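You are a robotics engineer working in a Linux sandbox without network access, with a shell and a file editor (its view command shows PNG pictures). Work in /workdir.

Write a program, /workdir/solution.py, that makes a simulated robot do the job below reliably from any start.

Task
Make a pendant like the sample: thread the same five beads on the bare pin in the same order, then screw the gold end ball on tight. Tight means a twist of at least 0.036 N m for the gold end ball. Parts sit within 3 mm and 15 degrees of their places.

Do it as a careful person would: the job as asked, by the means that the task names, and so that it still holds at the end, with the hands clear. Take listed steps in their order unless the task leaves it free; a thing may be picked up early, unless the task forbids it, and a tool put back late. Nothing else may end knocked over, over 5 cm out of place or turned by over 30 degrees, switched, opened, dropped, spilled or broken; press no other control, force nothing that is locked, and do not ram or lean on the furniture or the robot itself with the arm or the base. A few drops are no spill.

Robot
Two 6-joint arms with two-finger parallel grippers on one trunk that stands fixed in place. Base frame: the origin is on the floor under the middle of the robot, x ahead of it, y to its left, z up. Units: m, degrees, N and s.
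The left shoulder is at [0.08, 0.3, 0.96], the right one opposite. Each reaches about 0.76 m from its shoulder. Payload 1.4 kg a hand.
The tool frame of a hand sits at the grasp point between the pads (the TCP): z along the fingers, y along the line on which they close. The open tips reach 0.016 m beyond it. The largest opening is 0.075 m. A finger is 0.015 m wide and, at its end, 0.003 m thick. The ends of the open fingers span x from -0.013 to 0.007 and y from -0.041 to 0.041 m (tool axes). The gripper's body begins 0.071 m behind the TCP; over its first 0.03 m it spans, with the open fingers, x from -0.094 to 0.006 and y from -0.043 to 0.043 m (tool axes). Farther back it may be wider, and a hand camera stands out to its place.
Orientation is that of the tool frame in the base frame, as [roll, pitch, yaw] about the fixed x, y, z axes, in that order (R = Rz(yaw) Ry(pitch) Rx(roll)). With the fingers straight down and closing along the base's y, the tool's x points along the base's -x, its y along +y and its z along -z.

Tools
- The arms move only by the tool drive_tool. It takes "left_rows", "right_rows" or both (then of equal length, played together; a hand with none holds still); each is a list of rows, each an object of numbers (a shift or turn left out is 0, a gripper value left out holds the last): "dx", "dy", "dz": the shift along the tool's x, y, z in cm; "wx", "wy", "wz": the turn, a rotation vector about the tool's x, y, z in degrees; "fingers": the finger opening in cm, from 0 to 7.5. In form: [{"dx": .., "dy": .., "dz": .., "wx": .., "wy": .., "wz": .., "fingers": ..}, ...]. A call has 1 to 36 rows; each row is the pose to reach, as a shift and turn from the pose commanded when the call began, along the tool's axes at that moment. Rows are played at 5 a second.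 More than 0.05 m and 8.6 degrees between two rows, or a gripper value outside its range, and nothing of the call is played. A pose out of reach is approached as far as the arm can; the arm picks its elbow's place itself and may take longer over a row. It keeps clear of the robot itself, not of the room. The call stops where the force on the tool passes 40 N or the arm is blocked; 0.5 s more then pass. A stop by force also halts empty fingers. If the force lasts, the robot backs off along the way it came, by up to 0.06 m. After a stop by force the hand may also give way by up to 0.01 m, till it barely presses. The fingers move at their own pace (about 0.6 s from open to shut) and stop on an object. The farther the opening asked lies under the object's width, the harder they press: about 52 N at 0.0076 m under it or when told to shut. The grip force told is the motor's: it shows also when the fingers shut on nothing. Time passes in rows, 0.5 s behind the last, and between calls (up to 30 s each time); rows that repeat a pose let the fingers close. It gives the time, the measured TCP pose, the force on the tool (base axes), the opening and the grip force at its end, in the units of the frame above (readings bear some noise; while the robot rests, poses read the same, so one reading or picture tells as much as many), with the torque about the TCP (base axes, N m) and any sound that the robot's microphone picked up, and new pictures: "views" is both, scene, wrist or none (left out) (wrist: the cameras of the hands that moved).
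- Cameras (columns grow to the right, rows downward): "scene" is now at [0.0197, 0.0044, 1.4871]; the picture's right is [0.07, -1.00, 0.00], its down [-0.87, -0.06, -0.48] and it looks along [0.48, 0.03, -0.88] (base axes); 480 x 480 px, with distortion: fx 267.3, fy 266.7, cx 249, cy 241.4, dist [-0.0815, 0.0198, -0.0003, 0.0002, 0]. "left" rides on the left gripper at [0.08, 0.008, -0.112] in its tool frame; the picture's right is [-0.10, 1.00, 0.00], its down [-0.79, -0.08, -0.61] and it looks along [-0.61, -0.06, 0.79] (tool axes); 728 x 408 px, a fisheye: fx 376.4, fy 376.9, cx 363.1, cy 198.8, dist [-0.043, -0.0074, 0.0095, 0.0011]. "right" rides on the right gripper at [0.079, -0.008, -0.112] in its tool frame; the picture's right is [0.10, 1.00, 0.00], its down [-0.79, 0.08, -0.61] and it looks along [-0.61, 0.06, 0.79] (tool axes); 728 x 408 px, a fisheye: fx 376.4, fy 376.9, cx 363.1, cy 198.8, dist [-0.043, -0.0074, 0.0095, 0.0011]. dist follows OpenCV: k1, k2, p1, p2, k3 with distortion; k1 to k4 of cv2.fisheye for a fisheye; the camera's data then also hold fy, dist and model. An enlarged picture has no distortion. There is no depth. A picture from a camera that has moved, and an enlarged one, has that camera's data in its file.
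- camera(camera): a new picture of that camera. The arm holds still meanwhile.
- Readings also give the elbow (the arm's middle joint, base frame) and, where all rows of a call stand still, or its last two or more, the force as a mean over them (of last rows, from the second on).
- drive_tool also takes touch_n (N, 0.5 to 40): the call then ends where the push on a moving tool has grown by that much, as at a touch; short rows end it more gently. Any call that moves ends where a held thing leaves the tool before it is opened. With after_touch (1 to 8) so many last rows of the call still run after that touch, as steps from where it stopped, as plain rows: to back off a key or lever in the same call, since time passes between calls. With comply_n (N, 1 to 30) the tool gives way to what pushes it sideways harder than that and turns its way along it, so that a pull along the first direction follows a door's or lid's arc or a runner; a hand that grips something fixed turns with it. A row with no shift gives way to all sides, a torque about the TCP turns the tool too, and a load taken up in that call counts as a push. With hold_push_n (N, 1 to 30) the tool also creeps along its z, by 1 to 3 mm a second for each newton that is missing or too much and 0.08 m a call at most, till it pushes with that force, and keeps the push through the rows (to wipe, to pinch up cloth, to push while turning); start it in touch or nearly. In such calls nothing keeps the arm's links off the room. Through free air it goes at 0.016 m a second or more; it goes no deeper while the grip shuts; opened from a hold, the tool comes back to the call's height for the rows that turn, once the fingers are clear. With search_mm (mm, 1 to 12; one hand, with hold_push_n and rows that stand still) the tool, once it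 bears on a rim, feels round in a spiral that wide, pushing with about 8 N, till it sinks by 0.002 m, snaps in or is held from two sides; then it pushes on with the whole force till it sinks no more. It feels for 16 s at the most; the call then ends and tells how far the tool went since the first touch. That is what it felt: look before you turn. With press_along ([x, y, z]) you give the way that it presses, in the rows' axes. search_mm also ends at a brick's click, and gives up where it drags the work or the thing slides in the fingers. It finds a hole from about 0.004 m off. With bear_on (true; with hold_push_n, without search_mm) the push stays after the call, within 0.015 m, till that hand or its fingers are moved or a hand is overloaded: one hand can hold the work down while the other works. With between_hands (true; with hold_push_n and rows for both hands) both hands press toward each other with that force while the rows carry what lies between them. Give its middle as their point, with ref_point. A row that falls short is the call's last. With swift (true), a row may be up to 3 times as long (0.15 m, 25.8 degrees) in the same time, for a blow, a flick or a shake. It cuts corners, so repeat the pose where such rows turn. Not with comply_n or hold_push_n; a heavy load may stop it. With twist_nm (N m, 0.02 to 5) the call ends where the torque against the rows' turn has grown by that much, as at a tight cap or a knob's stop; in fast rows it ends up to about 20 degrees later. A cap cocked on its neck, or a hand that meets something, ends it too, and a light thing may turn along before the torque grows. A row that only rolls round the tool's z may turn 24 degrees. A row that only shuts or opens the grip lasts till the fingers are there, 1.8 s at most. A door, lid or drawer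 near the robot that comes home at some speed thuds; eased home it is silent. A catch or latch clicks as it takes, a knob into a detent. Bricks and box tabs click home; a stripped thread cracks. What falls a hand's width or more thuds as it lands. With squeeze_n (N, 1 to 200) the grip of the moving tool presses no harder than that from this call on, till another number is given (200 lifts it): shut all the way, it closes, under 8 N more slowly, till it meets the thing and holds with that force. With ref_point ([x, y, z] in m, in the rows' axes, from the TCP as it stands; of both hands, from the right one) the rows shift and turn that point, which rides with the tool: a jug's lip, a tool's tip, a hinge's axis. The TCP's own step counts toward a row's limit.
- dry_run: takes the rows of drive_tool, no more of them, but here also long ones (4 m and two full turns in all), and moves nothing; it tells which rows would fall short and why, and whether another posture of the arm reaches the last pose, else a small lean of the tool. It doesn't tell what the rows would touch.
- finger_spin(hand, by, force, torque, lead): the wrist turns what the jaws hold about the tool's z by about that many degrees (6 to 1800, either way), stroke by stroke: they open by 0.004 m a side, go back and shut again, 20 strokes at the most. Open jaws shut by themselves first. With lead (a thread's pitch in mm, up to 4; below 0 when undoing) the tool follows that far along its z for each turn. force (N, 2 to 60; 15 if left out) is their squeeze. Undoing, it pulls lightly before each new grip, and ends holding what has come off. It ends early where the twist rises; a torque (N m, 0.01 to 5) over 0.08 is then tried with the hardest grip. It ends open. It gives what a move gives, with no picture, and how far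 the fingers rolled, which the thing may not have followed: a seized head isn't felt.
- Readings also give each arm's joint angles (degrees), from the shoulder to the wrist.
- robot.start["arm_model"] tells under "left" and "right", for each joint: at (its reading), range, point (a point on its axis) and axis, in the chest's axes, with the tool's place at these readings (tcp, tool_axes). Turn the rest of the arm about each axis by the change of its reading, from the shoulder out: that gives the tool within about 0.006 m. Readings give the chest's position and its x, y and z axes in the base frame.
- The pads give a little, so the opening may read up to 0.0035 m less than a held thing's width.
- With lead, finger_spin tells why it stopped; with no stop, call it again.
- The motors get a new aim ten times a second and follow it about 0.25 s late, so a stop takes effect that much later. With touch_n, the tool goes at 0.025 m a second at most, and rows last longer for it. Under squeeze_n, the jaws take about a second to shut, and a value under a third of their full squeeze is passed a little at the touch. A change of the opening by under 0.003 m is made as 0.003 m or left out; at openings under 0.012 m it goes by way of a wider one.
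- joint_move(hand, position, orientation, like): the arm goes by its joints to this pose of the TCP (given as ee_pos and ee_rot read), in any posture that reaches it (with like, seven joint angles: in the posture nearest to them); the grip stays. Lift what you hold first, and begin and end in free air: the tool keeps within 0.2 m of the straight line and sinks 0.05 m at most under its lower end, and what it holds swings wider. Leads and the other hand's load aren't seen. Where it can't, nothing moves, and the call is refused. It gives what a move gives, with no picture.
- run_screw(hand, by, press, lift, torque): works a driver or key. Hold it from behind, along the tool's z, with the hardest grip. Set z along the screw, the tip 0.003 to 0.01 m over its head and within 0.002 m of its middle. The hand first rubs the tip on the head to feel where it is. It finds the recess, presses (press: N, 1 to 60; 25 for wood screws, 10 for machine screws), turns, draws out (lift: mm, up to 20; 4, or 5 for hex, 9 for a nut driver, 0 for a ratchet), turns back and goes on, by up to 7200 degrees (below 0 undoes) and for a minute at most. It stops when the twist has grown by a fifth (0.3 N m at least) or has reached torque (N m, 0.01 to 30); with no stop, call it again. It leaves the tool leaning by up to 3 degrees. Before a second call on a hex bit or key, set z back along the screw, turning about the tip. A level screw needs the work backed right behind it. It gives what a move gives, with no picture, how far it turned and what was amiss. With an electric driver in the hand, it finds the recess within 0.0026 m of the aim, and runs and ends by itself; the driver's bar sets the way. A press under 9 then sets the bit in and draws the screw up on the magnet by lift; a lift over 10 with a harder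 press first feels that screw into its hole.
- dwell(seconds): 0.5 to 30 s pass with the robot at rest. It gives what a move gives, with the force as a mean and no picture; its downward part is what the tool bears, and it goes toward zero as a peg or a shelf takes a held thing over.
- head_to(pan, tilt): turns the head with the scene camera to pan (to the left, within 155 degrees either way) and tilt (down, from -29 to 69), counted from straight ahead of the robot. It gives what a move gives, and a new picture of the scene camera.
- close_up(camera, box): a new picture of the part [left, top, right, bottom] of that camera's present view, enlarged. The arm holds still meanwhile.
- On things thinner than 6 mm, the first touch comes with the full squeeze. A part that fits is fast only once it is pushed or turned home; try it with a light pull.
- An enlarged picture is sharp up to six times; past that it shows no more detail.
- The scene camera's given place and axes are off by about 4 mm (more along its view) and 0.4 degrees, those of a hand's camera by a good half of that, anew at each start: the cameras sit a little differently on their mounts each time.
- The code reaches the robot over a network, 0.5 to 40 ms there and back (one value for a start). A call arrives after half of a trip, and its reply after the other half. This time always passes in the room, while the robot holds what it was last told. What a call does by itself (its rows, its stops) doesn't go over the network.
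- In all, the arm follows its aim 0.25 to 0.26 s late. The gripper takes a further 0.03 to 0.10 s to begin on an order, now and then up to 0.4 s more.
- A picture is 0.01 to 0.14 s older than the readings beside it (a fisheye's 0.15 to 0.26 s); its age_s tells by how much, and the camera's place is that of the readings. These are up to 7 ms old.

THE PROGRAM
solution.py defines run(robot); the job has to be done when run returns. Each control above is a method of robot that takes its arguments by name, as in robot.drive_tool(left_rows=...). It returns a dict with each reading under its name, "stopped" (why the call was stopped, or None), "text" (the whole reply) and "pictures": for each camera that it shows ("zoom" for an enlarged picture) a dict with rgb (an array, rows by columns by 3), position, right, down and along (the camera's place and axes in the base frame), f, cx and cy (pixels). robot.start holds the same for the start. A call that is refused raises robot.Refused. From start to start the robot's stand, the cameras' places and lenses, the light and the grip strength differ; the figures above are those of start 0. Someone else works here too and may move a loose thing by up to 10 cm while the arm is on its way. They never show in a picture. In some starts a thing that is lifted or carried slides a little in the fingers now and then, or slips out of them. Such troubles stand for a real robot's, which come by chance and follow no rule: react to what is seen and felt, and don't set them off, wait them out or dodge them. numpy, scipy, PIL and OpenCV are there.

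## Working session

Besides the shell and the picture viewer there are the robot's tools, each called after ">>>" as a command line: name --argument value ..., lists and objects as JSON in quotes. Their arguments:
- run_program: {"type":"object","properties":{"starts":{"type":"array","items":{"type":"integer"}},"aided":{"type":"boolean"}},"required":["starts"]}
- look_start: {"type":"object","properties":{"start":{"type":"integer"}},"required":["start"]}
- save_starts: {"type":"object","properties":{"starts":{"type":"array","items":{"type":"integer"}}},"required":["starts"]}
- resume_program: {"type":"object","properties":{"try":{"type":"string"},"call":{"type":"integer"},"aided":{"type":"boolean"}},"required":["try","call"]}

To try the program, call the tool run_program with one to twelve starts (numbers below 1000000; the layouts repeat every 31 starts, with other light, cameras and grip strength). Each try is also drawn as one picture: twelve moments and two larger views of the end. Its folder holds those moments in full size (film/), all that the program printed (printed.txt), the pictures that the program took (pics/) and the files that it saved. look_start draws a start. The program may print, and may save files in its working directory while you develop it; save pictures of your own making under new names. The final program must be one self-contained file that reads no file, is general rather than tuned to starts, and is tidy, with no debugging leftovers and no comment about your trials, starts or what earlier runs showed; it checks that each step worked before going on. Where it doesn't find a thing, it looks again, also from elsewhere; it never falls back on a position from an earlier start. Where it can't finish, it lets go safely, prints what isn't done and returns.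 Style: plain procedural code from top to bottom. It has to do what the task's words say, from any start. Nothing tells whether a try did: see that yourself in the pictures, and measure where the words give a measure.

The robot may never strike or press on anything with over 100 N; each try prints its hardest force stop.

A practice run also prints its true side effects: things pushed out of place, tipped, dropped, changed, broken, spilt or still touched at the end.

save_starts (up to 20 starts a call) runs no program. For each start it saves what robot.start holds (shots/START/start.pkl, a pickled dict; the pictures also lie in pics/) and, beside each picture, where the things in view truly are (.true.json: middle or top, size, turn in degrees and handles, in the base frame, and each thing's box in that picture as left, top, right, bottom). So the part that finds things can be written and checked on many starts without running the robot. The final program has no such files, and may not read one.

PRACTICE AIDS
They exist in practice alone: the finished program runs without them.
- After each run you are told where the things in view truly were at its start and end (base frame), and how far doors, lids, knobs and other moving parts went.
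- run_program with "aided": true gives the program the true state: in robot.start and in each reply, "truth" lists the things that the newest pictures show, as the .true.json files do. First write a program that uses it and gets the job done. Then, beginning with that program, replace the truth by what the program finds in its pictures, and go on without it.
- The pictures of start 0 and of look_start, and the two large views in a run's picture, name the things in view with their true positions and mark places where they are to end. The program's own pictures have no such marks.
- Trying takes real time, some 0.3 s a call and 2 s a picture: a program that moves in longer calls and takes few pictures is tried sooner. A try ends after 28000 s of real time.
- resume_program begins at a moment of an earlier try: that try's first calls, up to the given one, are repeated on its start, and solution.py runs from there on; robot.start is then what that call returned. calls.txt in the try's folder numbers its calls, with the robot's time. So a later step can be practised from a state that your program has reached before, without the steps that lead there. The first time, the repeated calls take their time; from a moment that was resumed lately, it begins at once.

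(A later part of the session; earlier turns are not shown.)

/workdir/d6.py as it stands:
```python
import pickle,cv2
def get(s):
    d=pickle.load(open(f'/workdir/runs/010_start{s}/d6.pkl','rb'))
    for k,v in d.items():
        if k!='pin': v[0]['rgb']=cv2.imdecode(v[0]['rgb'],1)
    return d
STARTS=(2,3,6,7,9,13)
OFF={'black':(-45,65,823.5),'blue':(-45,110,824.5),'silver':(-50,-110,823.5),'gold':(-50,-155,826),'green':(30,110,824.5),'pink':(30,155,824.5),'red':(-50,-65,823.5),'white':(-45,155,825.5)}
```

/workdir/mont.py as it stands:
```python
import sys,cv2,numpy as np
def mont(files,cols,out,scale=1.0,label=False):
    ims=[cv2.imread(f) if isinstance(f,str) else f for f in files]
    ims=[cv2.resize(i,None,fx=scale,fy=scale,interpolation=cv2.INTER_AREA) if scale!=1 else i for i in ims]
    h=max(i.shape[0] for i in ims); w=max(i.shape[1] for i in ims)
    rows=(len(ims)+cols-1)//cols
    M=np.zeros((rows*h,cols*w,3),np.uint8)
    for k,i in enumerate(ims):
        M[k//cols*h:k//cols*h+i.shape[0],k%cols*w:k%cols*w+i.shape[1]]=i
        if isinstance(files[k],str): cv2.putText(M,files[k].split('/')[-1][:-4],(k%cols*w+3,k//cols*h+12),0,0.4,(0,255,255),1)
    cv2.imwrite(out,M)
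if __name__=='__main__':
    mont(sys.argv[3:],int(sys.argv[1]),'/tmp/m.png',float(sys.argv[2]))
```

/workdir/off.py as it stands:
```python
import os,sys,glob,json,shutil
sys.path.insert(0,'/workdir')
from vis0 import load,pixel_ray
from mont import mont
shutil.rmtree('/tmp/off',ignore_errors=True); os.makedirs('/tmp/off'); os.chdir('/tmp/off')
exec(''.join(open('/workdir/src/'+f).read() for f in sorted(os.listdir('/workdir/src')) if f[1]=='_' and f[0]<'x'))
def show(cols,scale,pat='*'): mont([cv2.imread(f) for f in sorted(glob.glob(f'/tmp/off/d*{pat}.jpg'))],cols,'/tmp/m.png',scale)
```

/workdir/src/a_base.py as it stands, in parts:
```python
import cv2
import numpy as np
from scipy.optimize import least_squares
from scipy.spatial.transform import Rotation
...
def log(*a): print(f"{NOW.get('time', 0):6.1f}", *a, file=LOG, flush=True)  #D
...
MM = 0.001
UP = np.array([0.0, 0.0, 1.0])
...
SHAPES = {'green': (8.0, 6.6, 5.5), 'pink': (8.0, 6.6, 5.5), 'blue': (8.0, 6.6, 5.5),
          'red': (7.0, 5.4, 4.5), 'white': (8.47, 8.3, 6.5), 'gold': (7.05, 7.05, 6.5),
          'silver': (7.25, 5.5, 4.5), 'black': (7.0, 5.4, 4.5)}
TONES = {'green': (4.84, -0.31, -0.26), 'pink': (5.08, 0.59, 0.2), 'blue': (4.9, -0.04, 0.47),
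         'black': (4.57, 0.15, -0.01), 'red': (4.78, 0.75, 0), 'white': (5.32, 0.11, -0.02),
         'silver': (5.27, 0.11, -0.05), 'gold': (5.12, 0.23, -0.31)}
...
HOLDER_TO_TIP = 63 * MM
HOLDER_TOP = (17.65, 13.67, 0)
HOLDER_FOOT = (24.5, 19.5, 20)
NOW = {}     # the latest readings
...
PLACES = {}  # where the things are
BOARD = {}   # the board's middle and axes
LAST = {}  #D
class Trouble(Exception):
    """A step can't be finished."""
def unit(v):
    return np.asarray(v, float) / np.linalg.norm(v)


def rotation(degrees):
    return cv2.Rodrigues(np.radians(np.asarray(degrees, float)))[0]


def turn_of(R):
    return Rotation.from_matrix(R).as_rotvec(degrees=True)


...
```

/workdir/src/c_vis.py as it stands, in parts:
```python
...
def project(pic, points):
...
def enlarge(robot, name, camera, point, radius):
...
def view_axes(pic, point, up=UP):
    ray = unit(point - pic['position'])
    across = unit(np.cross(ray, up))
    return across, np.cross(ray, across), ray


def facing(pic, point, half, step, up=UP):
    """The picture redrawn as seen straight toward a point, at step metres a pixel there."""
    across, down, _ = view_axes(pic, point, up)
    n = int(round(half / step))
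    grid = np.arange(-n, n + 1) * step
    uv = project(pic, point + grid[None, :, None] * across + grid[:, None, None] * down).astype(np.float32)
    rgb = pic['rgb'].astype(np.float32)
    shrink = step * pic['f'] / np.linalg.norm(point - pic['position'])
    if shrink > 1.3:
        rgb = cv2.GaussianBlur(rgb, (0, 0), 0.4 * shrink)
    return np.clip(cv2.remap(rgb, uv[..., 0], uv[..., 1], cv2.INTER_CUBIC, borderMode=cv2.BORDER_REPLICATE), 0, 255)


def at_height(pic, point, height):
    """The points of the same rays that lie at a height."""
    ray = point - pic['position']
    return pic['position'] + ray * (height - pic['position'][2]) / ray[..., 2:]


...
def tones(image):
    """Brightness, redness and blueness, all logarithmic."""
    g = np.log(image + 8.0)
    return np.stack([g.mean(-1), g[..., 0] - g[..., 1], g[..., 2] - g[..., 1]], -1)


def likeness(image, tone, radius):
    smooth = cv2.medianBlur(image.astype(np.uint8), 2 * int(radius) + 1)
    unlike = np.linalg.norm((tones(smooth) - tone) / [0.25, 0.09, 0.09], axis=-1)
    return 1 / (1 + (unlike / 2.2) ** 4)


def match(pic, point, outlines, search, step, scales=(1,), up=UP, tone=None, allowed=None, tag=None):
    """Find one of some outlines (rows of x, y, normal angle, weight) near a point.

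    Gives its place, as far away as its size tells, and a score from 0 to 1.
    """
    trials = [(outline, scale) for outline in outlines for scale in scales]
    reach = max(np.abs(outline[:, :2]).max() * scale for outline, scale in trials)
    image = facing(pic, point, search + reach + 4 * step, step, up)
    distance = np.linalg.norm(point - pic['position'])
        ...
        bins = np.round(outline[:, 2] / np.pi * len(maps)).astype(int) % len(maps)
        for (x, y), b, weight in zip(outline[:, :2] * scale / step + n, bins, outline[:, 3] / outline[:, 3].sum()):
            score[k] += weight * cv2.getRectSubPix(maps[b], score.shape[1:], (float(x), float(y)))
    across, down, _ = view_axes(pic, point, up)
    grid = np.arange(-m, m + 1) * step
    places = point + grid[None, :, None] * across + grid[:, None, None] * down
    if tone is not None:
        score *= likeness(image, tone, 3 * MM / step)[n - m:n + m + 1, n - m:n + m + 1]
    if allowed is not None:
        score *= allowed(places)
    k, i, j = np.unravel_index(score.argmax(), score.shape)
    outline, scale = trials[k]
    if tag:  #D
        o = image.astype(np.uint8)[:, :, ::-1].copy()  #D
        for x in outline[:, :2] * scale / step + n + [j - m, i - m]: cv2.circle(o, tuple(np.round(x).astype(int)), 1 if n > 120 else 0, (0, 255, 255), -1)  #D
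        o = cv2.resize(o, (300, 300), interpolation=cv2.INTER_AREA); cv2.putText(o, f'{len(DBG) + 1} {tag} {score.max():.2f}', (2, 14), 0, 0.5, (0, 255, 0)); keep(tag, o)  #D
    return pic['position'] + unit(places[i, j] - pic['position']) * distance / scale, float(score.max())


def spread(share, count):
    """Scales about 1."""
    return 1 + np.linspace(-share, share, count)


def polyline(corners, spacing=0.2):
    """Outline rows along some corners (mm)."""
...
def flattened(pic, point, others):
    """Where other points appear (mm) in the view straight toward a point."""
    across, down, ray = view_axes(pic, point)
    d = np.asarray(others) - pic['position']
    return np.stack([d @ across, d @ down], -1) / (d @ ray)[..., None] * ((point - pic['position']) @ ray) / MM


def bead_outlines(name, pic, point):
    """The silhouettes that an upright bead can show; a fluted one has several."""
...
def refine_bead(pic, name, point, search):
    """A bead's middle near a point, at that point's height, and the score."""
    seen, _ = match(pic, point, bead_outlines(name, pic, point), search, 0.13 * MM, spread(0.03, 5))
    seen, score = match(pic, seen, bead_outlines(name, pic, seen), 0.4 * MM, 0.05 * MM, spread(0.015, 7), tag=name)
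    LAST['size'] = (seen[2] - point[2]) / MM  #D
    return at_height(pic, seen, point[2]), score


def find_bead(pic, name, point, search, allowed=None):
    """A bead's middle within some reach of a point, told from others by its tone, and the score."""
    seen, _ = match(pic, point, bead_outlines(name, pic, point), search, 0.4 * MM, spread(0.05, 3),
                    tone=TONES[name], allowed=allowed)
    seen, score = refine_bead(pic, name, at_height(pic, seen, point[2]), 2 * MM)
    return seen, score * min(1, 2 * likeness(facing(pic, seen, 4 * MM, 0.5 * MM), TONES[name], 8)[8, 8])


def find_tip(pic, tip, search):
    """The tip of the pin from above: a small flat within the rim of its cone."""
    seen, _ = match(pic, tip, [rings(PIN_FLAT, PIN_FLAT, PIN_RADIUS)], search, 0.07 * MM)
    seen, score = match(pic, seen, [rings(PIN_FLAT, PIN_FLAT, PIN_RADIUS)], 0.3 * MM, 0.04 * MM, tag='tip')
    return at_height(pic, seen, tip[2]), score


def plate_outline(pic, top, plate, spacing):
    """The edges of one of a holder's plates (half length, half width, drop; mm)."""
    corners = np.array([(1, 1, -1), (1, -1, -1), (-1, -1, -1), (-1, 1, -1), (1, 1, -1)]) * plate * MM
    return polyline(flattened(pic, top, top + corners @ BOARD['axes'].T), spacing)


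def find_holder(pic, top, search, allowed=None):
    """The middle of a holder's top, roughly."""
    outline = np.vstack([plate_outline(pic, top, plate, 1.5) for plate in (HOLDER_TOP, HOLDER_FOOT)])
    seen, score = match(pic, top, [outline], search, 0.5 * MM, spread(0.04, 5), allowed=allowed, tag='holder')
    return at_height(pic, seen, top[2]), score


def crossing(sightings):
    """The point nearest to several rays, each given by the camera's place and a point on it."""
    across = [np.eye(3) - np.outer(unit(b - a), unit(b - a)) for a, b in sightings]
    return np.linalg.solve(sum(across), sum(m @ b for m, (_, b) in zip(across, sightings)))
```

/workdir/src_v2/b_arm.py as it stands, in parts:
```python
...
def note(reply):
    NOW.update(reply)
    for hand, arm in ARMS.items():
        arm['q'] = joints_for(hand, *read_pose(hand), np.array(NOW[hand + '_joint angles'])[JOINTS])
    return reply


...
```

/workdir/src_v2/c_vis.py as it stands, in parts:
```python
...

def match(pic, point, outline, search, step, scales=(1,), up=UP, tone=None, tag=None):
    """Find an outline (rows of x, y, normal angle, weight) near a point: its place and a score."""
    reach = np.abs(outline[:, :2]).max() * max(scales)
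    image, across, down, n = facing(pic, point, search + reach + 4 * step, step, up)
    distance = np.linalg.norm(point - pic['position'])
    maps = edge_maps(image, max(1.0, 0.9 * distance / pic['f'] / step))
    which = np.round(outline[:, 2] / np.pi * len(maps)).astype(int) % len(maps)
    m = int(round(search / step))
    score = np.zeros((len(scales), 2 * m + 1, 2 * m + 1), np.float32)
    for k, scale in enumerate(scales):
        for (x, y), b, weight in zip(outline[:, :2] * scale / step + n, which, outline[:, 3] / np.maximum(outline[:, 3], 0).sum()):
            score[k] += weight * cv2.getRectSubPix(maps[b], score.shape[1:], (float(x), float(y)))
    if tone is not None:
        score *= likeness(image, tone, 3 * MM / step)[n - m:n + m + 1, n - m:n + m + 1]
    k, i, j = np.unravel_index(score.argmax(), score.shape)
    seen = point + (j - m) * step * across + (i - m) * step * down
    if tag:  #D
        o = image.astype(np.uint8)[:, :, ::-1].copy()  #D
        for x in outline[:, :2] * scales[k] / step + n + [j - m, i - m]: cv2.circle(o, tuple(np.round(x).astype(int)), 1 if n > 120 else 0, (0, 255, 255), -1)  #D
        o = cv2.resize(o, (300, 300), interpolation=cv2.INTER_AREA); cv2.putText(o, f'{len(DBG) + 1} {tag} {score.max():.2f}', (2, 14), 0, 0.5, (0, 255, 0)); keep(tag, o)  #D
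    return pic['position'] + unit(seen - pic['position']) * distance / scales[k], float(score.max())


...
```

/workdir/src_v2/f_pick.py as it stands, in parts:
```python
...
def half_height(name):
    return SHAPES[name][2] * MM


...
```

View /tmp/m.png

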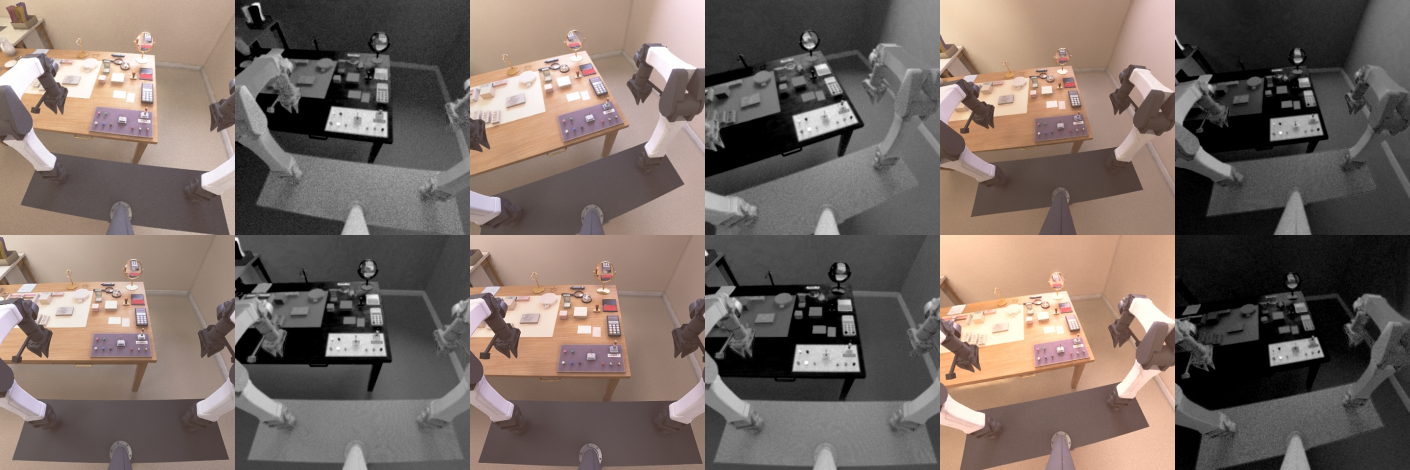

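```bash
cd /workdir; cat > src/e_survey.py <<'E'


# ---------------------------------------------------------------- the survey

def find_board(pic):
    """The purple board is the bluest wide patch before the robot; its size tells how high it lies."""
    step = 1 * MM
    x, y = np.mgrid[0.15:0.85:step, -0.6:0.6:step]
    guess = NOW['chest position'][2] - 0.15
    uv = project(pic, np.dstack([x, y, np.full_like(x, guess)])).astype(np.float32)
    blueness = cv2.remap(tones(pic['rgb'])[..., 2].astype(np.float32), uv[..., 0], uv[..., 1], cv2.INTER_LINEAR)
    smooth = cv2.blur(blueness, (81, 81))
    i, j = np.unravel_index(smooth.argmax(), smooth.shape)
    patches = cv2.morphologyEx((blueness > smooth[i, j] - 0.13).astype(np.uint8), cv2.MORPH_OPEN, np.ones((15, 15)))
    contours = cv2.findContours(patches, cv2.RETR_EXTERNAL, cv2.CHAIN_APPROX_NONE)[0]
    corners = cv2.boxPoints(cv2.minAreaRect(max(contours, key=lambda c: cv2.pointPolygonTest(c, (int(j), int(i)), True))))
    corners = np.c_[corners[:, ::-1] * step + [x[0, 0], y[0, 0]], np.full(4, guess)]
    short, long = sorted(np.diff(corners[:3], axis=0), key=np.linalg.norm)
    scales = np.array(FELT[:2]) * 2 * MM / [np.linalg.norm(long), np.linalg.norm(short)]
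    log('board', scales)  #D
    if abs(scales[0] / scales[1] - 1) > 0.08 or abs(scales[0] - 1) > 0.3:
        return False
    BOARD['middle'] = pic['position'] + (corners.mean(0) - pic['position']) * scales[0]
    BOARD['axes'] = rotation([0, 0, np.degrees(np.arctan2(long[1], long[0])) % 180])
    return True


def measure_board(pic):
    """Fit the edges of the board's felt."""
    middle, axes = BOARD['middle'], BOARD['axes']
    fits = []
    for turn in np.linspace(-1.5, 1.5, 7):
        BOARD['axes'] = rotation([0, 0, turn]) @ axes
        outline = plate_outline(pic, middle, FELT, 5)
        fits.append((*match(pic, middle, [outline], 5 * MM, 1 * MM, spread(0.02, 21), tag='board'), BOARD['axes']))
    BOARD['middle'], score, BOARD['axes'] = max(fits, key=lambda fit: fit[1])
    log('board', BOARD['middle'] / MM, round(score, 2))  #D
    return score


def on_board(points):
    local = (points - BOARD['middle']) @ BOARD['axes'] / MM
    return (np.abs(local[..., 0]) < FELT[0]) & (np.abs(local[..., 1]) < FELT[1])
E
sed -i 's/^HOLDER_TOP = /FELT = (184, 89, 0)\nHOLDER_TOP = /' src/a_base.py
python3 - <<'E'
exec(open('/workdir/off.py').read())
from d6 import *
NOW['chest position']=[0,0,0.96]
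for s in STARTS:
    d=get(s); pic=d['scene'][0]
    ok=find_board(pic); a=BOARD['middle'].copy(); sc=measure_board(pic)
    print(s,ok,(a-d['pin'])/MM,(BOARD['middle']-d['pin'])/MM,turn_of(BOARD['axes']),sc)
print(open('dbg.txt').read())
ims=[]
for s in (3,7):
  d=get(s)
  for t,sg in(('tileL',1),('tileR',-1)):
    pic=d[t][0]; g=np.arange(-200,200)*0.25*MM; mid=d['pin']+[-0.055,0.15*sg,0.806]
    uv=project(pic,mid+g[None,:,None]*[0,-1,0]+g[:,None,None]*[-1,0,0]).astype(np.float32)
    ims.append(cv2.remap(pic['rgb'],uv[...,0],uv[...,1],cv2.INTER_CUBIC)[:,:,::-1].copy())
mont(ims,4,'/tmp/m.png',0.8)
E
```

```text
2 True [ -0.73   3.23 817.95] [-10.38   3.13 830.14] [ 0.    0.   89.71] 0.7661081552505493
3 True [ -6.83   2.35 817.32] [-17.33   4.61 828.98] [ 0.  0. 90.] 0.7723958492279053
6 True [  0.54   5.6  811.84] [ -8.11   6.46 824.25] [ 0.   0.  89.5] 0.7494995594024658
7 True [ -5.69   6.96 813.68] [-17.01   7.78 825.81] [ 0.  0. 90.] 0.7827877998352051
9 True [ -1.   7. 810.] [-10.54   6.84 822.36] [ 0.  0. 90.] 0.7764196991920471
13 True [ -6.63   5.08 806.84] [-16.99   6.95 819.17] [ 0.    0.   89.48] 0.7784323692321777
   0.0 board [0.99 0.98]
   0.0 board [414.62  53.13 830.14] 0.77
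   0.0 board [0.99 0.98]
   0.0 board [ 407.67 -145.39  828.98] 0.77
   0.0 board [1.   0.98]
   0.0 board [366.89 -43.54 824.25] 0.75
   0.0 board [0.99 0.99]
   0.0 board [507.99   7.78 825.81] 0.78
   0.0 board [1.   0.99]
   0.0 board [414.46   6.84 822.36] 0.78
   0.0 board [1. 1.]
   0.0 board [458.01 -93.05 819.17] 0.78
```

View /tmp/m.png

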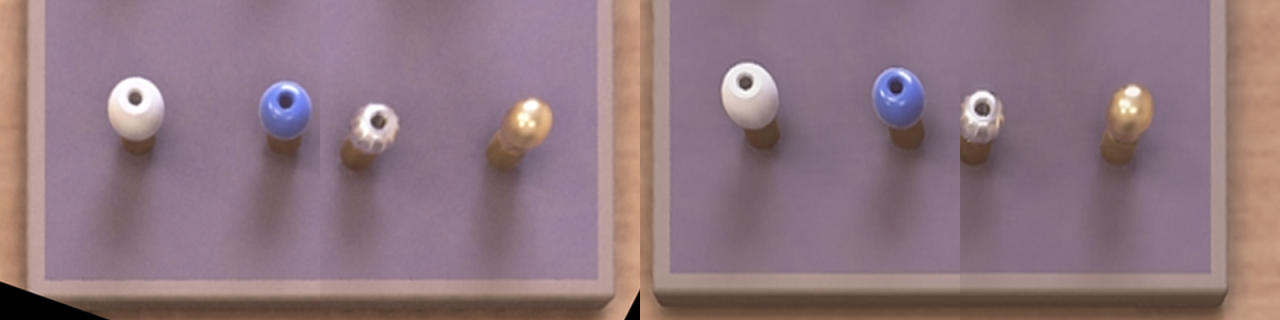

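```bash
cd /workdir; sed -i 's/^FELT = .*/FELT = (185, 90)/' src/a_base.py; python3 - <<'E'
s=open('src/e_survey.py').read()
s=s[:s.index('def measure_board')]
s=s.replace("""    patches = cv2.morphologyEx((blueness > smooth[i, j] - 0.13).astype(np.uint8), cv2.MORPH_OPEN, np.ones((15, 15)))
    contours = cv2.findContours(patches, cv2.RETR_EXTERNAL, cv2.CHAIN_APPROX_NONE)[0]
    corners = cv2.boxPoints(cv2.minAreaRect(max(contours, key=lambda c: cv2.pointPolygonTest(c, (int(j), int(i)), True))))
""","""    patch = ndimage.binary_fill_holes(cv2.blur(blueness, (3, 3)) > smooth[i, j] - 0.13)
    labels = ndimage.label(cv2.morphologyEx(patch.astype(np.uint8), cv2.MORPH_OPEN, np.ones((31, 31))))[0]
    corners = cv2.boxPoints(cv2.minAreaRect(np.argwhere(labels == labels[i, j]).astype(np.float32)))
""").replace("corners[:, ::-1] * step","corners * step").replace("FELT[:2]","FELT")
s+='''def free_felt(pic, height, taken):
    """A test for points whose rays meet a height over the board, clear of some things (foot, top, radius)."""
    def allowed(points):
        points = at_height(pic, points, height)
        clear = (np.abs((points - BOARD['middle']) @ BOARD['axes'][:, :2]) < np.array(FELT) * MM).all(-1)
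        for foot, top, radius in taken:
            for centre in at_height(pic, np.linspace(foot, top, 8), height):
                clear &= np.linalg.norm(points - centre, axis=-1) > radius
        return clear
    return allowed


def search_tiles(tiles, finder, height, taken):
    """The best find (place, score, picture) in the pictures of the board's halves."""
    finds = [(*finder(pic, np.r_[middle[:2], height], 0.11, free_felt(pic, height, taken)), pic) for middle, pic in tiles]
    return max(finds, key=lambda find: find[1])


def map_things(tiles):
    """Find the two holders and the loose parts."""
    level, taken, holders = BOARD['middle'][2], [], []
    for _ in range(2):
        top, score, pic = search_tiles(tiles, find_holder, level + HOLDER_HEIGHT, taken)
        log('holder', top / MM, round(score, 2))  #D
        if score < 0.35:
            return False
        taken.append((top - HOLDER_HEIGHT * UP, top, 0.03))
        ball = top + (HOLDER_TO_TIP + 0 * MM) * UP
        holders.append((find_bead(pic, 'gold', ball, 5 * MM)[1], top + HOLDER_TO_TIP * UP))
    log('balls', [h[0] for h in holders])  #D
    (_, PLACES['pin']), (_, PLACES['sample']) = sorted(holders, key=lambda holder: holder[0])
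    taken += [(tip - HOLDER_TO_TIP * UP, tip, 0.014) for _, tip in holders]
    for name in SHAPES:
        def finder(pic, *where):
            return find_bead(pic, name, *where)
        place, score, _ = search_tiles(tiles, finder, level + PEDESTAL_HEIGHT + half_height(name), taken)
        log('survey', name, place / MM, round(score, 2))  #D
        if score > 0.3:
            PLACES[name] = place
            taken.append((place, place, 0.012))
    return True
'''
open('src/e_survey.py','w').write(s)
a=open('src/a_base.py').read()
a=a.replace("from scipy.optimize","from scipy import ndimage\nfrom scipy.optimize").replace("HOLDER_TOP = ","PEDESTAL_HEIGHT = 13 * MM\nHOLDER_HEIGHT = 27 * MM\nHOLDER_TOP = ",1)
open('src/a_base.py','w').write(a)
c=open('src/c_vis.py').read()
i=c.index('def find_holder'); j=c.index('def crossing')
c=c[:i]+'''def find_holder(pic, top, search, allowed=None):
    """The middle of a holder's top, and the score."""
    seen, _ = match(pic, top, [plate_outline(pic, top, HOLDER_TOP, 1.5)], search, 0.8 * MM, spread(0.05, 3), allowed=allowed)
    top = at_height(pic, seen, top[2])
    outline = np.vstack([plate_outline(pic, top, plate, 1) for plate in (HOLDER_TOP, HOLDER_TOP, HOLDER_FOOT)])
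    seen, score = match(pic, top, [outline], 3 * MM, 0.2 * MM, spread(0.02, 5), tag='holder')
    return at_height(pic, seen, top[2]), score


'''+c[j:]
open('src/c_vis.py','w').write(c)
E
cat > t_survey.py <<'E'
exec(open('/workdir/off.py').read())
from d6 import *
import time
NOW['chest position']=[0,0,0.96]
for s in STARTS:
    d=get(s); pic=d['scene'][0]; PLACES.clear(); t=time.time()
    ok=find_board(pic); print(s,(BOARD['middle']-d['pin'])/MM,turn_of(BOARD['axes']))
    BOARD['middle']=at_height(pic,BOARD['middle'],0.806)
    map_things([(BOARD['middle']+[0,0.09*sg,0],d[t][0]) for t,sg in(('tileL',1),('tileR',-1))])
    print('   ',(PLACES['pin']-d['pin'])/MM,{k:((v-PLACES['pin'])/MM-np.array({**OFF,'sample':(50,-135,0)}[k]))[:2].round(1).tolist() for k,v in PLACES.items() if k!='pin'},round(time.time()-t,1))
L=open('dbg.txt').read().split('\n')
for k in ['holder']+['y '+n for n in SHAPES]: print(k,[l.split()[-1] for l in L if k in l])
print([l[12:] for l in L if 'balls' in l])
E
python3 t_survey.py
```

```text
2 [  1.32   3.75 813.66] [ 0.  0. 90.]
    [  3.39   2.97 896.  ] {'sample': [-47.7, 20.3], 'green': [1.7, 1.1], 'pink': [1.8, 1.6], 'blue': [0.9, 1.3], 'red': [-0.0, -0.4], 'white': [0.8, 1.8], 'gold': [-0.5, -1.4], 'silver': [-1.0, -0.8], 'black': [0.7, 1.0]} 22.3
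3 [ -5.16   1.68 813.66] [ 0.  0. 90.]
    [ -4.31   0.06 896.  ] {'sample': [0.4, -0.4], 'green': [0.8, 1.3], 'pink': [0.4, 1.7], 'blue': [0.5, 1.2], 'red': [0.5, -0.3], 'white': [0.0, 1.6], 'gold': [0.8, -1.8], 'silver': [0.1, -0.9], 'black': [0.6, 1.0]} 23.0
6 [  2.44   5.74 808.67] [ 0.    0.   89.57]
    [  0.33   4.87 896.  ] {'sample': [-1.0, -0.9], 'green': [1.4, -0.0], 'pink': [1.4, -0.1], 'blue': [1.3, 0.2], 'red': [0.3, 0.4], 'white': [1.2, 0.2], 'gold': [-0.2, 0.2], 'silver': [-0.6, 0.2], 'black': [0.7, 1.0]} 23.9
7 [ -1.65   7.52 808.15] [ 0.  0. 90.]
    [ -3.86   6.37 896.  ] {'sample': [-28.4, 2.6], 'green': [1.0, -0.1], 'pink': [0.8, -0.2], 'blue': [1.2, -0.3], 'red': [1.1, -0.1], 'white': [0.8, -0.4], 'gold': [1.3, -0.3], 'silver': [0.6, -0.2], 'black': [-0.5, -0.5]} 25.2
9 [  0.18   7.02 807.56] [ 0.    0.   89.77]
    [ -1.56   5.92 896.  ] {'sample': [-0.6, 0.4], 'green': [1.0, 0.0], 'pink': [0.9, 0.0], 'blue': [1.0, 0.0], 'red': [0.5, 0.2], 'white': [0.8, -0.0], 'gold': [0.4, 0.1], 'silver': [-0.1, 0.3], 'black': [1.0, 0.1]} 25.1
13 [ -4.22   4.65 803.14] [ 0.    0.   89.48]
    [ -9.38   4.33 896.  ] {'sample': [-1.6, 0.7], 'green': [1.6, -1.2], 'pink': [1.9, -1.4], 'blue': [2.1, -0.8], 'red': [0.6, 0.5], 'white': [2.2, -1.1], 'gold': [0.1, 0.9], 'silver': [-0.2, 0.9], 'black': [1.9, -0.4]} 22.5
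holder ['0.57', '0.37', '0.54', '0.43', '0.59', '0.41', '0.61', '0.45', '0.59', '0.52', '0.54', '0.45']
y green ['0.66', '0.66', '0.65', '0.64', '0.7', '0.65']
y pink ['0.67', '0.68', '0.69', '0.67', '0.72', '0.64']
y blue ['0.69', '0.68', '0.71', '0.69', '0.74', '0.67']
y red ['0.64', '0.65', '0.66', '0.67', '0.71', '0.6']
y white ['0.81', '0.79', '0.83', '0.78', '0.82', '0.79']
y gold ['0.59', '0.57', '0.54', '0.55', '0.62', '0.52']
y silver ['0.46', '0.52', '0.52', '0.54', '0.48', '0.46']
y black ['0.49', '0.47', '0.41', '0.5', '0.53', '0.46']
[' [np.float64(0.005965085763110382), np.float64(0.02125065832214818)]', ' [np.float64(0.0029369535148330438), 0.4620554447174072]', ' [np.float64(0.013583028642316086), 0.3584257662296295]', ' [np.float64(0.009359433112542295), 0.17098018527030945]', ' [np.float64(0.004302478724015127), 0.44968506693840027]', ' [np.float64(0.018296250636250507), 0.41817107796669006]']
```

```bash
cd /workdir; python3 - <<'E'
s=open('src/e_survey.py').read()
s=s[:s.index('def free_felt')]
s+='''def scan(tiles, spot, height, taken):
    """Spot a thing cell by cell over the board: the best place, with its picture, clear of some taken lines."""
    finds = []
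    for along in np.linspace(-5, 5, 6) / 6 * FELT[0] * MM:
        for across in np.linspace(-2, 2, 3) / 3 * FELT[1] * MM:
            pic = tiles[int(along > 0)]
            place, score = spot(pic, BOARD['middle'] + BOARD['axes'] @ [along, across, height], 32 * MM)
            if all(np.linalg.norm(flattened(pic, place, np.linspace(foot, top, 12)), axis=1).min() > radius
                   for foot, top, radius in taken):
                finds.append((score, place, pic))
    return max(finds, key=lambda find: find[0])[1:]


def map_things(tiles):
    """Find the two holders and the loose parts. The holder with a gold ball over it bears the sample."""
    taken, holders = [], []
    for _ in range(2):
        top, pic = scan(tiles, spot_holder, HOLDER_HEIGHT, taken)
        top, score = spot_holder(pic, top, 3 * MM, 0.2 * MM)
        log('holder', top / MM, round(score, 2))  #D
        if score < 0.3:
            return False
        tip = top + HOLDER_TO_TIP * UP
        taken += [(top - HOLDER_HEIGHT * UP, top, 28), (top, tip, 12)]
        holders.append((find_bead(pic, 'gold', tip, 5 * MM)[1], tip))
    log('balls', np.array([h[0] for h in holders]))  #D
    (_, PLACES['pin']), (_, PLACES['sample']) = sorted(holders, key=lambda holder: holder[0])
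    for name in SHAPES:
        place, pic = scan(tiles, partial(spot_bead, name), PEDESTAL_HEIGHT + half_height(name), taken)
        place, score = find_bead(pic, name, place, 2 * MM)
        log('survey', name, place / MM, round(score, 2))  #D
        if score > 0.3:
            PLACES[name] = place
            taken.append((place, place, 10))
    return True


def survey(robot):
    for pan in (0, -25, 25):
        wide = note(robot.head_to(pan=pan, tilt=56))['pictures']['scene']
        if not (find_board(wide) and find_board(enlarge(robot, 'scene', wide, BOARD['middle'], 0.25))):
            continue
        half = BOARD['axes'][:, 0] * FELT[0] * MM / 2
        if map_things([enlarge(robot, 'scene', wide, BOARD['middle'] + side * half + 0.02 * UP, 0.135) for side in (-1, 1)]):
            return
    raise Trouble('the bead board was not found')
'''
open('src/e_survey.py','w').write(s)
c=open('src/c_vis.py').read()
c=c.replace(", tone=None, allowed=None, tag=None",", tone=None, tag=None").replace("""    if allowed is not None:
        score *= allowed(places)
""","").replace("""    across, down, _ = view_axes(pic, point, up)
    grid = np.arange(-m, m + 1) * step
    places = point + grid[None, :, None] * across + grid[:, None, None] * down
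    if tone""","    if tone").replace("""    outline, scale = trials[k]
""","""    outline, scale = trials[k]
    across, down, _ = view_axes(pic, point, up)
    seen = point + (j - m) * step * across + (i - m) * step * down
""").replace("unit(places[i, j] - ","unit(seen - ")
i=c.index('def find_bead'); j=c.index('def find_tip')
c=c[:i]+'''def spot_bead(name, pic, point, search):
    """Roughly where a bead is, told from others by its tone, and the score."""
    seen, score = match(pic, point, bead_outlines(name, pic, point)[::2], search, 0.4 * MM, spread(0.04, 3), tone=TONES[name])
    return at_height(pic, seen, point[2]), score


def find_bead(pic, name, point, search):
    seen, score = refine_bead(pic, name, spot_bead(name, pic, point, search)[0], 2 * MM)
    return seen, score * min(1, 2 * likeness(facing(pic, seen, 4 * MM, 0.5 * MM), TONES[name], 8)[8, 8])


'''+c[j:]
i=c.index('def find_holder'); j=c.index('def crossing')
c=c[:i]+'''def spot_holder(pic, top, search, step=0.7 * MM):
    """Roughly where the middle of a holder's top is, and the score."""
    outline = np.vstack([plate_outline(pic, top, plate, 1.5) for plate in (HOLDER_TOP, HOLDER_FOOT)])
    seen, score = match(pic, top, [outline], search, step, spread(0.02, 3))
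    return at_height(pic, seen, top[2]), score


'''+c[j:]
open('src/c_vis.py','w').write(c)
a=open('src/a_base.py').read()
a=a.replace("import cv2\n","from functools import partial\n\nimport cv2\n",1)
open('src/a_base.py','w').write(a)
t=open('t_survey.py').read()
t=t.replace("[(BOARD['middle']+[0,0.09*sg,0],d[t][0]) for t,sg in(('tileL',1),('tileR',-1))]","[d['tileR'][0],d['tileL'][0]]")
open('t_survey.py','w').write(t)
E
python3 t_survey.py | cut -c1-250
```

```text
2 [  1.32   3.75 813.66] [ 0.  0. 90.]
    [  3.47   2.92 896.  ] {'sample': [2.5, -1.4], 'green': [1.7, 1.2], 'pink': [1.7, 1.7], 'blue': [0.9, 1.3], 'red': [-0.1, -0.4], 'white': [0.7, 1.9], 'gold': [-0.6, -1.3], 'silver': [-1.1, -0.7], 'black': [0.7, 1.1]} 8.6
3 [ -5.16   1.68 813.66] [ 0.  0. 90.]
    [ -4.24   0.14 896.  ] {'sample': [-8.2, -1.3], 'green': [0.7, 1.3], 'pink': [0.3, 1.6], 'blue': [0.4, 1.1], 'red': [0.4, -0.3], 'white': [-0.0, 1.5], 'gold': [0.7, -1.8], 'silver': [-0.0, -1.0], 'black': [0.5, 0.9]} 8.4
6 [  2.44   5.74 808.67] [ 0.    0.   89.57]
    [  0.26   5.06 896.  ] {'sample': [-7.4, -1.2], 'green': [1.5, -0.2], 'pink': [1.4, -0.3], 'blue': [1.4, 0.1], 'red': [0.4, 0.2], 'white': [1.3, -0.0], 'gold': [-0.1, -0.0], 'silver': [-0.5, -0.0], 'black': [0.8, 0.8]} 8.7
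7 [ -1.65   7.52 808.15] [ 0.  0. 90.]
    [ -3.77   6.32 896.  ] {'sample': [-28.6, -1.6], 'green': [0.9, -0.0], 'pink': [0.7, -0.1], 'blue': [1.1, -0.2], 'red': [1.0, -0.0], 'white': [0.7, -0.3], 'gold': [1.3, -0.2], 'silver': [0.5, -0.1], 'black': [150.5, -212.8]} 8.7
9 [  0.18   7.02 807.56] [ 0.    0.   89.77]
    [ -1.56   5.9  896.  ] {'sample': [-9.0, 0.2], 'green': [0.9, 0.1], 'pink': [0.9, 0.0], 'blue': [1.0, 0.1], 'red': [0.5, 0.2], 'white': [0.8, -0.0], 'gold': [0.4, 0.1], 'silver': [-0.2, 0.3], 'black': [1.0, 0.1]} 8.6
13 [ -4.22   4.65 803.14] [ 0.    0.   89.48]
    [ -9.34   4.32 896.  ] {'sample': [1.1, 0.1], 'green': [1.6, -1.2], 'pink': [1.8, -1.4], 'blue': [2.1, -0.8], 'red': [0.6, 0.5], 'white': [2.2, -1.1], 'gold': [0.0, 0.8], 'silver': [-0.3, 1.0], 'black': [1.8, -0.4]} 8.2
holder ['0.51', '0.43', '0.45', '0.39', '0.52', '0.44', '0.54', '0.42', '0.45', '0.5', '0.48', '0.42']
y green ['0.67', '0.66', '0.65', '0.64', '0.7', '0.65']
y pink ['0.67', '0.68', '0.69', '0.67', '0.72', '0.65']
y blue ['0.69', '0.68', '0.71', '0.69', '0.74', '0.67']
y red ['0.64', '0.65', '0.66', '0.67', '0.71', '0.6']
y white ['0.81', '0.79', '0.83', '0.78', '0.82', '0.79']
y gold ['0.59', '0.57', '0.54', '0.56', '0.62', '0.52']
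y silver ['0.46', '0.52', '0.52', '0.54', '0.47', '0.46']
y black ['0.49', '0.47', '0.41', '0.53', '0.53', '0.46']
[' [0.01 0.42]', ' [0.   0.42]', ' [0.01 0.36]', ' [0.01 0.23]', ' [0.45 0.  ]', ' [0.02 0.42]']
```

```bash
cd /workdir; python3 - <<'E'
exec(open('/workdir/off.py').read())
from d6 import *
BOARD['axes']=rotation([0,0,90]); ims=[]
for s,o in ((3,(-4.2,0.1)),(7,(-3.8,6.3))):
    d=get(s); pic=d['tileR'][0]
    for c in ((0,0),(50,-135)):
        top=d['pin']+np.r_[np.add(o,c),833]*MM
        im=facing(pic,top,0.05,0.28*MM).astype(np.uint8)[:,:,::-1].copy(); n=len(im)//2
        for pl in (HOLDER_TOP,HOLDER_FOOT):
            for x in plate_outline(pic,top,pl,1.5)[:,:2]/0.28/MM+n: cv2.circle(im,tuple(np.round(x).astype(int)),0,(0,0,255),-1)
        ims.append(im)
mont(ims,4,'/tmp/m.png')
E
```

```text
(no output)
```

View /tmp/m.png

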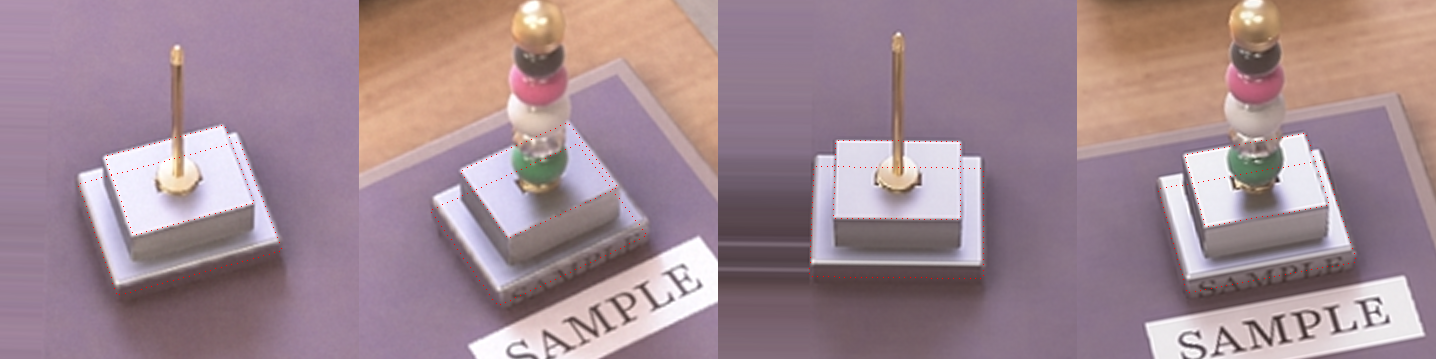

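```bash
cd /workdir; python3 - <<'E'
c=open('src/c_vis.py').read()
i=c.index('def plate_outline'); j=c.index('def crossing')
c=c[:i]+'''def outside(outline, *covers):
    """The rows of an outline that the hull of some others doesn't hide."""
    hull = cv2.convexHull((np.vstack(covers)[:, :2] / MM).astype(np.float32))
    return outline[[cv2.pointPolygonTest(hull, (x, y), True) < -0.3 for x, y in outline[:, :2] / MM]]


def plate_outline(pic, top, plate, spacing):
    """The edges of a level rectangle (half length, half width, drop; mm) of a holder."""
    corners = np.array([(1, 1, -1), (1, -1, -1), (-1, -1, -1), (-1, 1, -1), (1, 1, -1)]) * plate * MM
    return polyline(flattened(pic, top, top + corners @ BOARD['axes'].T), spacing)


def spot_holder(pic, top, search, step=0.6 * MM):
    """Roughly where the middle of a holder's top is, and the score."""
    upper, lower, foot = [plate_outline(pic, top, plate, 1.5) for plate in HOLDER]
    seen, score = match(pic, top, [np.r_[upper, outside(foot, upper, lower)]], search, step, spread(0.02, 3))
    return at_height(pic, seen, top[2]), score


'''+c[j:]
open('src/c_vis.py','w').write(c)
a=open('src/a_base.py').read()
import re
a=re.sub(r"HOLDER_TOP = .*\nHOLDER_FOOT = .*\n","HOLDER = [(17.65, 13.67, 0), (17.65, 13.67, 15), (24.5, 19.5, 15.5)]\n",a)
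open('src/a_base.py','w').write(a)
s=open('src/e_survey.py').read()
s=s.replace("""            if all(np.linalg.norm(flattened(pic, place, np.linspace(foot, top, 12)), axis=1).min() > radius
                   for foot, top, radius in taken):
                finds.append""","""            clear = [np.linalg.norm(flattened(pic, place, np.linspace(foot, top, 12)), axis=1).min() > radius
                     for foot, top, radius in taken]
            if all(clear) and (np.abs((place - BOARD['middle']) @ BOARD['axes'][:, :2]) / MM < FELT).all():
                finds.append""")
s=s.replace("def survey(robot):",'''def next_bead(pic, name, above, middle):
    """How well a kind of bead fits under the part with that name and middle: the score and its middle."""
    place = middle - (half_height(above) + half_height(name)) * UP
    cover = bead_outlines(above, pic, middle)[0] + [*flattened(pic, place, middle) * MM, 0, 0]
    outline = bead_outlines(name, pic, place)[0]
    seen, score = match(pic, place, [outside(outline, cover)], 1.2 * MM, 0.2 * MM)
    image = facing(pic, place, 9 * MM, 0.2 * MM)
    band = np.zeros(image.shape[:2], np.uint8)
    for rim, value in ((outline[:, :2] * 0.85, 1), (cover[:, :2] + [0, 0.7 * MM], 0)):
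        cv2.fillConvexPoly(band, np.round(rim / (0.2 * MM) + len(image) // 2).astype(np.int32), value)
    tone = np.median(tones(image)[band > 0], 0)
    LAST['tone'], LAST['edge'] = tone, score  #D
    return np.log(score) - unlikeness(tone, TONES[name]) ** 2 / 8, place


def survey(robot):''')
open('src/e_survey.py','w').write(s)
c=open('src/c_vis.py').read()
c=c.replace('''def likeness(image, tone, radius):
    smooth = cv2.medianBlur(image.astype(np.uint8), 2 * int(radius) + 1)
    unlike = np.linalg.norm((tones(smooth) - tone) / [0.25, 0.09, 0.09], axis=-1)
    return 1 / (1 + (unlike / 2.2) ** 4)''','''def unlikeness(seen, tone):
    return np.linalg.norm((seen - tone) / [0.25, 0.09, 0.09], axis=-1)


def likeness(image, tone, radius):
    smooth = cv2.medianBlur(image.astype(np.uint8), 2 * int(radius) + 1)
    return 1 / (1 + (unlikeness(tones(smooth), tone) / 2.2) ** 4)''')
open('src/c_vis.py','w').write(c)
E
cat > t_stack.py <<'E'
exec(open('/workdir/off.py').read())
from d6 import *
BOARD['axes']=rotation([0,0,90])
for s in STARTS:
    d=get(s); pic=d['tileR'][0]
    ball,sc=find_bead(pic,'gold',d['pin']+np.array([50,-135,896])*MM,14*MM)
    top=ball-HOLDER_TO_TIP*UP
    best=[]
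    for drop in (13,14,15,16,17,18):
        HOLDER[2]=(24.5,19.5,drop); best.append(round(spot_holder(pic,top,3*MM,0.2*MM)[1],2))
    HOLDER[2]=(24.5,19.5,15.5)
    print(s,round(sc,2),(spot_holder(pic,top,3*MM,0.2*MM)[0]-top)/MM,best)
    above,mid='gold',ball-1.0*MM*UP
    for true in ('black','pink','white','silver','green'):
        r={}
        for n in SHAPES:
            if n!='gold': r[n]=(*next_bead(pic,n,above,mid),LAST['tone'],LAST['edge'])
        o=sorted(r,key=lambda n:-r[n][0])
        print('    ',true,r[true][2],[(n,round(float(r[n][0]),2),round(r[n][3],2)) for n in o[:2]])
        above,mid=true,r[true][1]
E
python3 t_stack.py
```

```text
2 0.42 [-0.48  0.1   0.  ] [0.62, 0.67, 0.67, 0.65, 0.61, 0.57]
     black [ 4.44  0.18 -0.05] [('black', -0.47, 0.67), ('silver', -2.0, 0.57)]
     pink [4.92 0.56 0.15] [('pink', -0.65, 0.58), ('red', -1.27, 0.63)]
     white [ 5.21  0.11 -0.05] [('white', -1.21, 0.31), ('silver', -1.32, 0.27)]
     silver [ 5.    0.13 -0.01] [('silver', -0.92, 0.48), ('black', -1.05, 0.49)]
     green [ 4.66 -0.2  -0.23] [('green', -0.86, 0.56), ('silver', -3.54, 0.56)]
3 0.46 [-0.86  0.04  0.  ] [0.6, 0.64, 0.66, 0.63, 0.59, 0.52]
     black [ 4.49  0.18 -0.05] [('black', -0.59, 0.59), ('silver', -1.99, 0.49)]
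     pink [4.97 0.58 0.16] [('pink', -0.46, 0.67), ('red', -1.23, 0.66)]
     white [ 5.27  0.11 -0.06] [('silver', -0.97, 0.38), ('white', -1.01, 0.37)]
     silver [ 5.08  0.13 -0.01] [('silver', -0.86, 0.47), ('black', -1.32, 0.45)]
     green [ 4.69 -0.22 -0.24] [('green', -0.75, 0.55), ('white', -3.7, 0.36)]
6 0.36 [ 0.74 -0.1   0.  ] [0.61, 0.64, 0.65, 0.62, 0.58, 0.52]
     black [ 4.42  0.23 -0.1 ] [('black', -0.8, 0.6), ('white', -2.31, 0.33)]
     pink [4.89 0.62 0.09] [('red', -0.7, 0.71), ('pink', -0.76, 0.61)]
     white [ 5.18  0.16 -0.11] [('silver', -1.0, 0.41), ('white', -1.19, 0.37)]
     silver [ 4.87  0.18 -0.09] [('black', -1.25, 0.38), ('silver', -1.37, 0.39)]
     green [ 4.61 -0.17 -0.31] [('green', -1.05, 0.55), ('white', -3.87, 0.37)]
7 0.47 [-0.16  0.45  0.  ] [0.57, 0.66, 0.71, 0.68, 0.6, 0.55]
     black [ 4.4   0.17 -0.04] [('black', -0.56, 0.62), ('silver', -2.15, 0.54)]
     pink [4.88 0.56 0.17] [('pink', -0.5, 0.67), ('red', -1.39, 0.65)]
     white [ 5.16  0.1  -0.03] [('white', -0.93, 0.42), ('silver', -0.99, 0.38)]
     silver [ 4.98  0.13 -0.02] [('silver', -1.35, 0.31), ('black', -1.55, 0.3)]
     green [ 4.65 -0.21 -0.2 ] [('green', -0.81, 0.59), ('silver', -3.52, 0.62)]
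9 0.45 [0.17 0.58 0.  ] [0.63, 0.7, 0.74, 0.73, 0.66, 0.6]
     black [ 4.41  0.21 -0.04] [('black', -0.55, 0.65), ('silver', -2.18, 0.57)]
     pink [4.93 0.62 0.19] [('pink', -0.45, 0.68), ('red', -1.26, 0.67)]
     white [ 5.22  0.14 -0.03] [('white', -0.83, 0.45), ('silver', -0.87, 0.42)]
     silver [ 4.92  0.18 -0.01] [('black', -1.04, 0.46), ('silver', -1.1, 0.47)]
     green [ 4.66 -0.22 -0.25] [('green', -0.72, 0.59), ('white', -3.79, 0.37)]
13 0.42 [-0.08  0.47  0.  ] [0.55, 0.6, 0.63, 0.64, 0.62, 0.56]
     black [ 4.51  0.28 -0.12] [('black', -1.02, 0.57), ('silver', -2.37, 0.49)]
     pink [5.   0.67 0.09] [('pink', -0.76, 0.62), ('red', -0.8, 0.61)]
     white [ 5.29  0.2  -0.11] [('silver', -1.34, 0.32), ('white', -1.38, 0.32)]
     silver [ 5.06  0.24 -0.09] [('silver', -1.38, 0.37), ('black', -1.71, 0.37)]
     green [ 4.73 -0.13 -0.31] [('green', -1.2, 0.53), ('silver', -3.24, 0.64)]
```

```bash
cd /workdir; sed -i 's/(24.5, 19.5, 15.5)\]/(24.5, 19.5, 15)]/' src/a_base.py; cat > t_stack2.py <<'E'
exec(open('/workdir/off.py').read())
from d6 import *
BOARD['axes']=rotation([0,0,90])
def feat(pic,name,place,above):
    middle=place+(half_height(above)+half_height(name))*UP
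    cover = bead_outlines(above, pic, middle)[0] + [*flattened(pic, place, middle) * MM, 0, 0]
    outline = bead_outlines(name, pic, place)[0]
    image = facing(pic, place, 9 * MM, 0.2 * MM)
    band = np.zeros(image.shape[:2], np.uint8)
    for rim, value in ((outline[:, :2] * 0.85, 1), (cover[:, :2] + [0, 0.7 * MM], 0)):
        cv2.fillConvexPoly(band, np.round(rim / (0.2 * MM) + len(image) // 2).astype(np.int32), value)
    t=tones(image); g=t[...,0].astype(np.float32)
    gx=np.abs(cv2.Sobel(cv2.GaussianBlur(g,(0,0),1.5),cv2.CV_32F,1,0))[band>0]
    o=image.astype(np.uint8)[:,:,::-1].copy(); cv2.drawContours(o,cv2.findContours(band,cv2.RETR_LIST,cv2.CHAIN_APPROX_NONE)[0],-1,(0,255,255)); ims.append(o)
    return np.r_[np.median(t[band>0],0),np.log(np.median(gx))]
ims=[]; F={}
for s in STARTS:
    d=get(s); pic=d['tileR'][0]
    ball,sc=find_bead(pic,'gold',d['pin']+np.array([50,-135,896])*MM,14*MM)
    z=ball-61*MM*UP; seq=['green','silver','white','pink','black','gold']
    for n,a in zip(seq,seq[1:]):
        F.setdefault(n+' stack',[]).append(feat(pic,n,z+half_height(n)*UP,a)); z=z+2*half_height(n)*UP
    for n in SHAPES:
        if n=='gold': continue
        pic=d['tileL' if OFF[n][1]>0 else 'tileR'][0]
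        p,_=find_bead(pic,n,d['pin']+np.array(OFF[n])*MM,14*MM)
        F.setdefault(n+' loose',[]).append(feat(pic,n,p,'pink'))
for k in sorted(F):
    v=np.array(F[k]); print(k,v.mean(0),v.std(0), *((lambda e:('diff',e.mean(0),e.std(0)))(v-F[k.replace('stack','loose')]) if 'stack' in k else ()))
mont(ims,12,'/tmp/m.png',1.25)
E
python3 t_stack2.py
```

```text
black loose [ 4.44  0.2  -0.04 -3.35] [0.05 0.04 0.03 0.32]
black stack [ 4.45  0.21 -0.07 -2.36] [0.04 0.04 0.03 0.09] diff [ 0.01  0.01 -0.02  0.99] [0.04 0.01 0.01 0.28]
blue loose [ 4.76  0.01  0.43 -3.46] [0.05 0.04 0.04 0.17]
green loose [ 4.73 -0.24 -0.26 -3.51] [0.03 0.04 0.04 0.07]
green stack [ 4.67 -0.19 -0.25 -3.1 ] [0.04 0.03 0.04 0.16] diff [-0.06  0.06  0.    0.41] [0.02 0.02 0.01 0.17]
pink loose [ 4.97  0.62  0.17 -3.3 ] [0.04 0.04 0.03 0.14]
pink stack [ 4.93  0.6   0.14 -3.27] [0.04 0.04 0.04 0.16] diff [-0.04 -0.02 -0.03  0.03] [0.02 0.01 0.01 0.29]
red loose [ 4.63  0.75 -0.03 -3.39] [0.05 0.05 0.03 0.24]
silver loose [ 4.95  0.19 -0.02 -2.25] [0.08 0.04 0.03 0.24]
silver stack [ 4.99  0.16 -0.04 -2.17] [0.07 0.04 0.04 0.15] diff [ 0.04 -0.03 -0.02  0.07] [0.03 0.02 0.01 0.32]
white loose [ 5.26  0.13 -0.05 -3.45] [0.06 0.04 0.04 0.26]
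white stack [ 5.22  0.14 -0.07 -3.55] [0.05 0.04 0.03 0.14] diff [-0.04  0.   -0.01 -0.11] [0.04 0.01 0.01 0.29]
```

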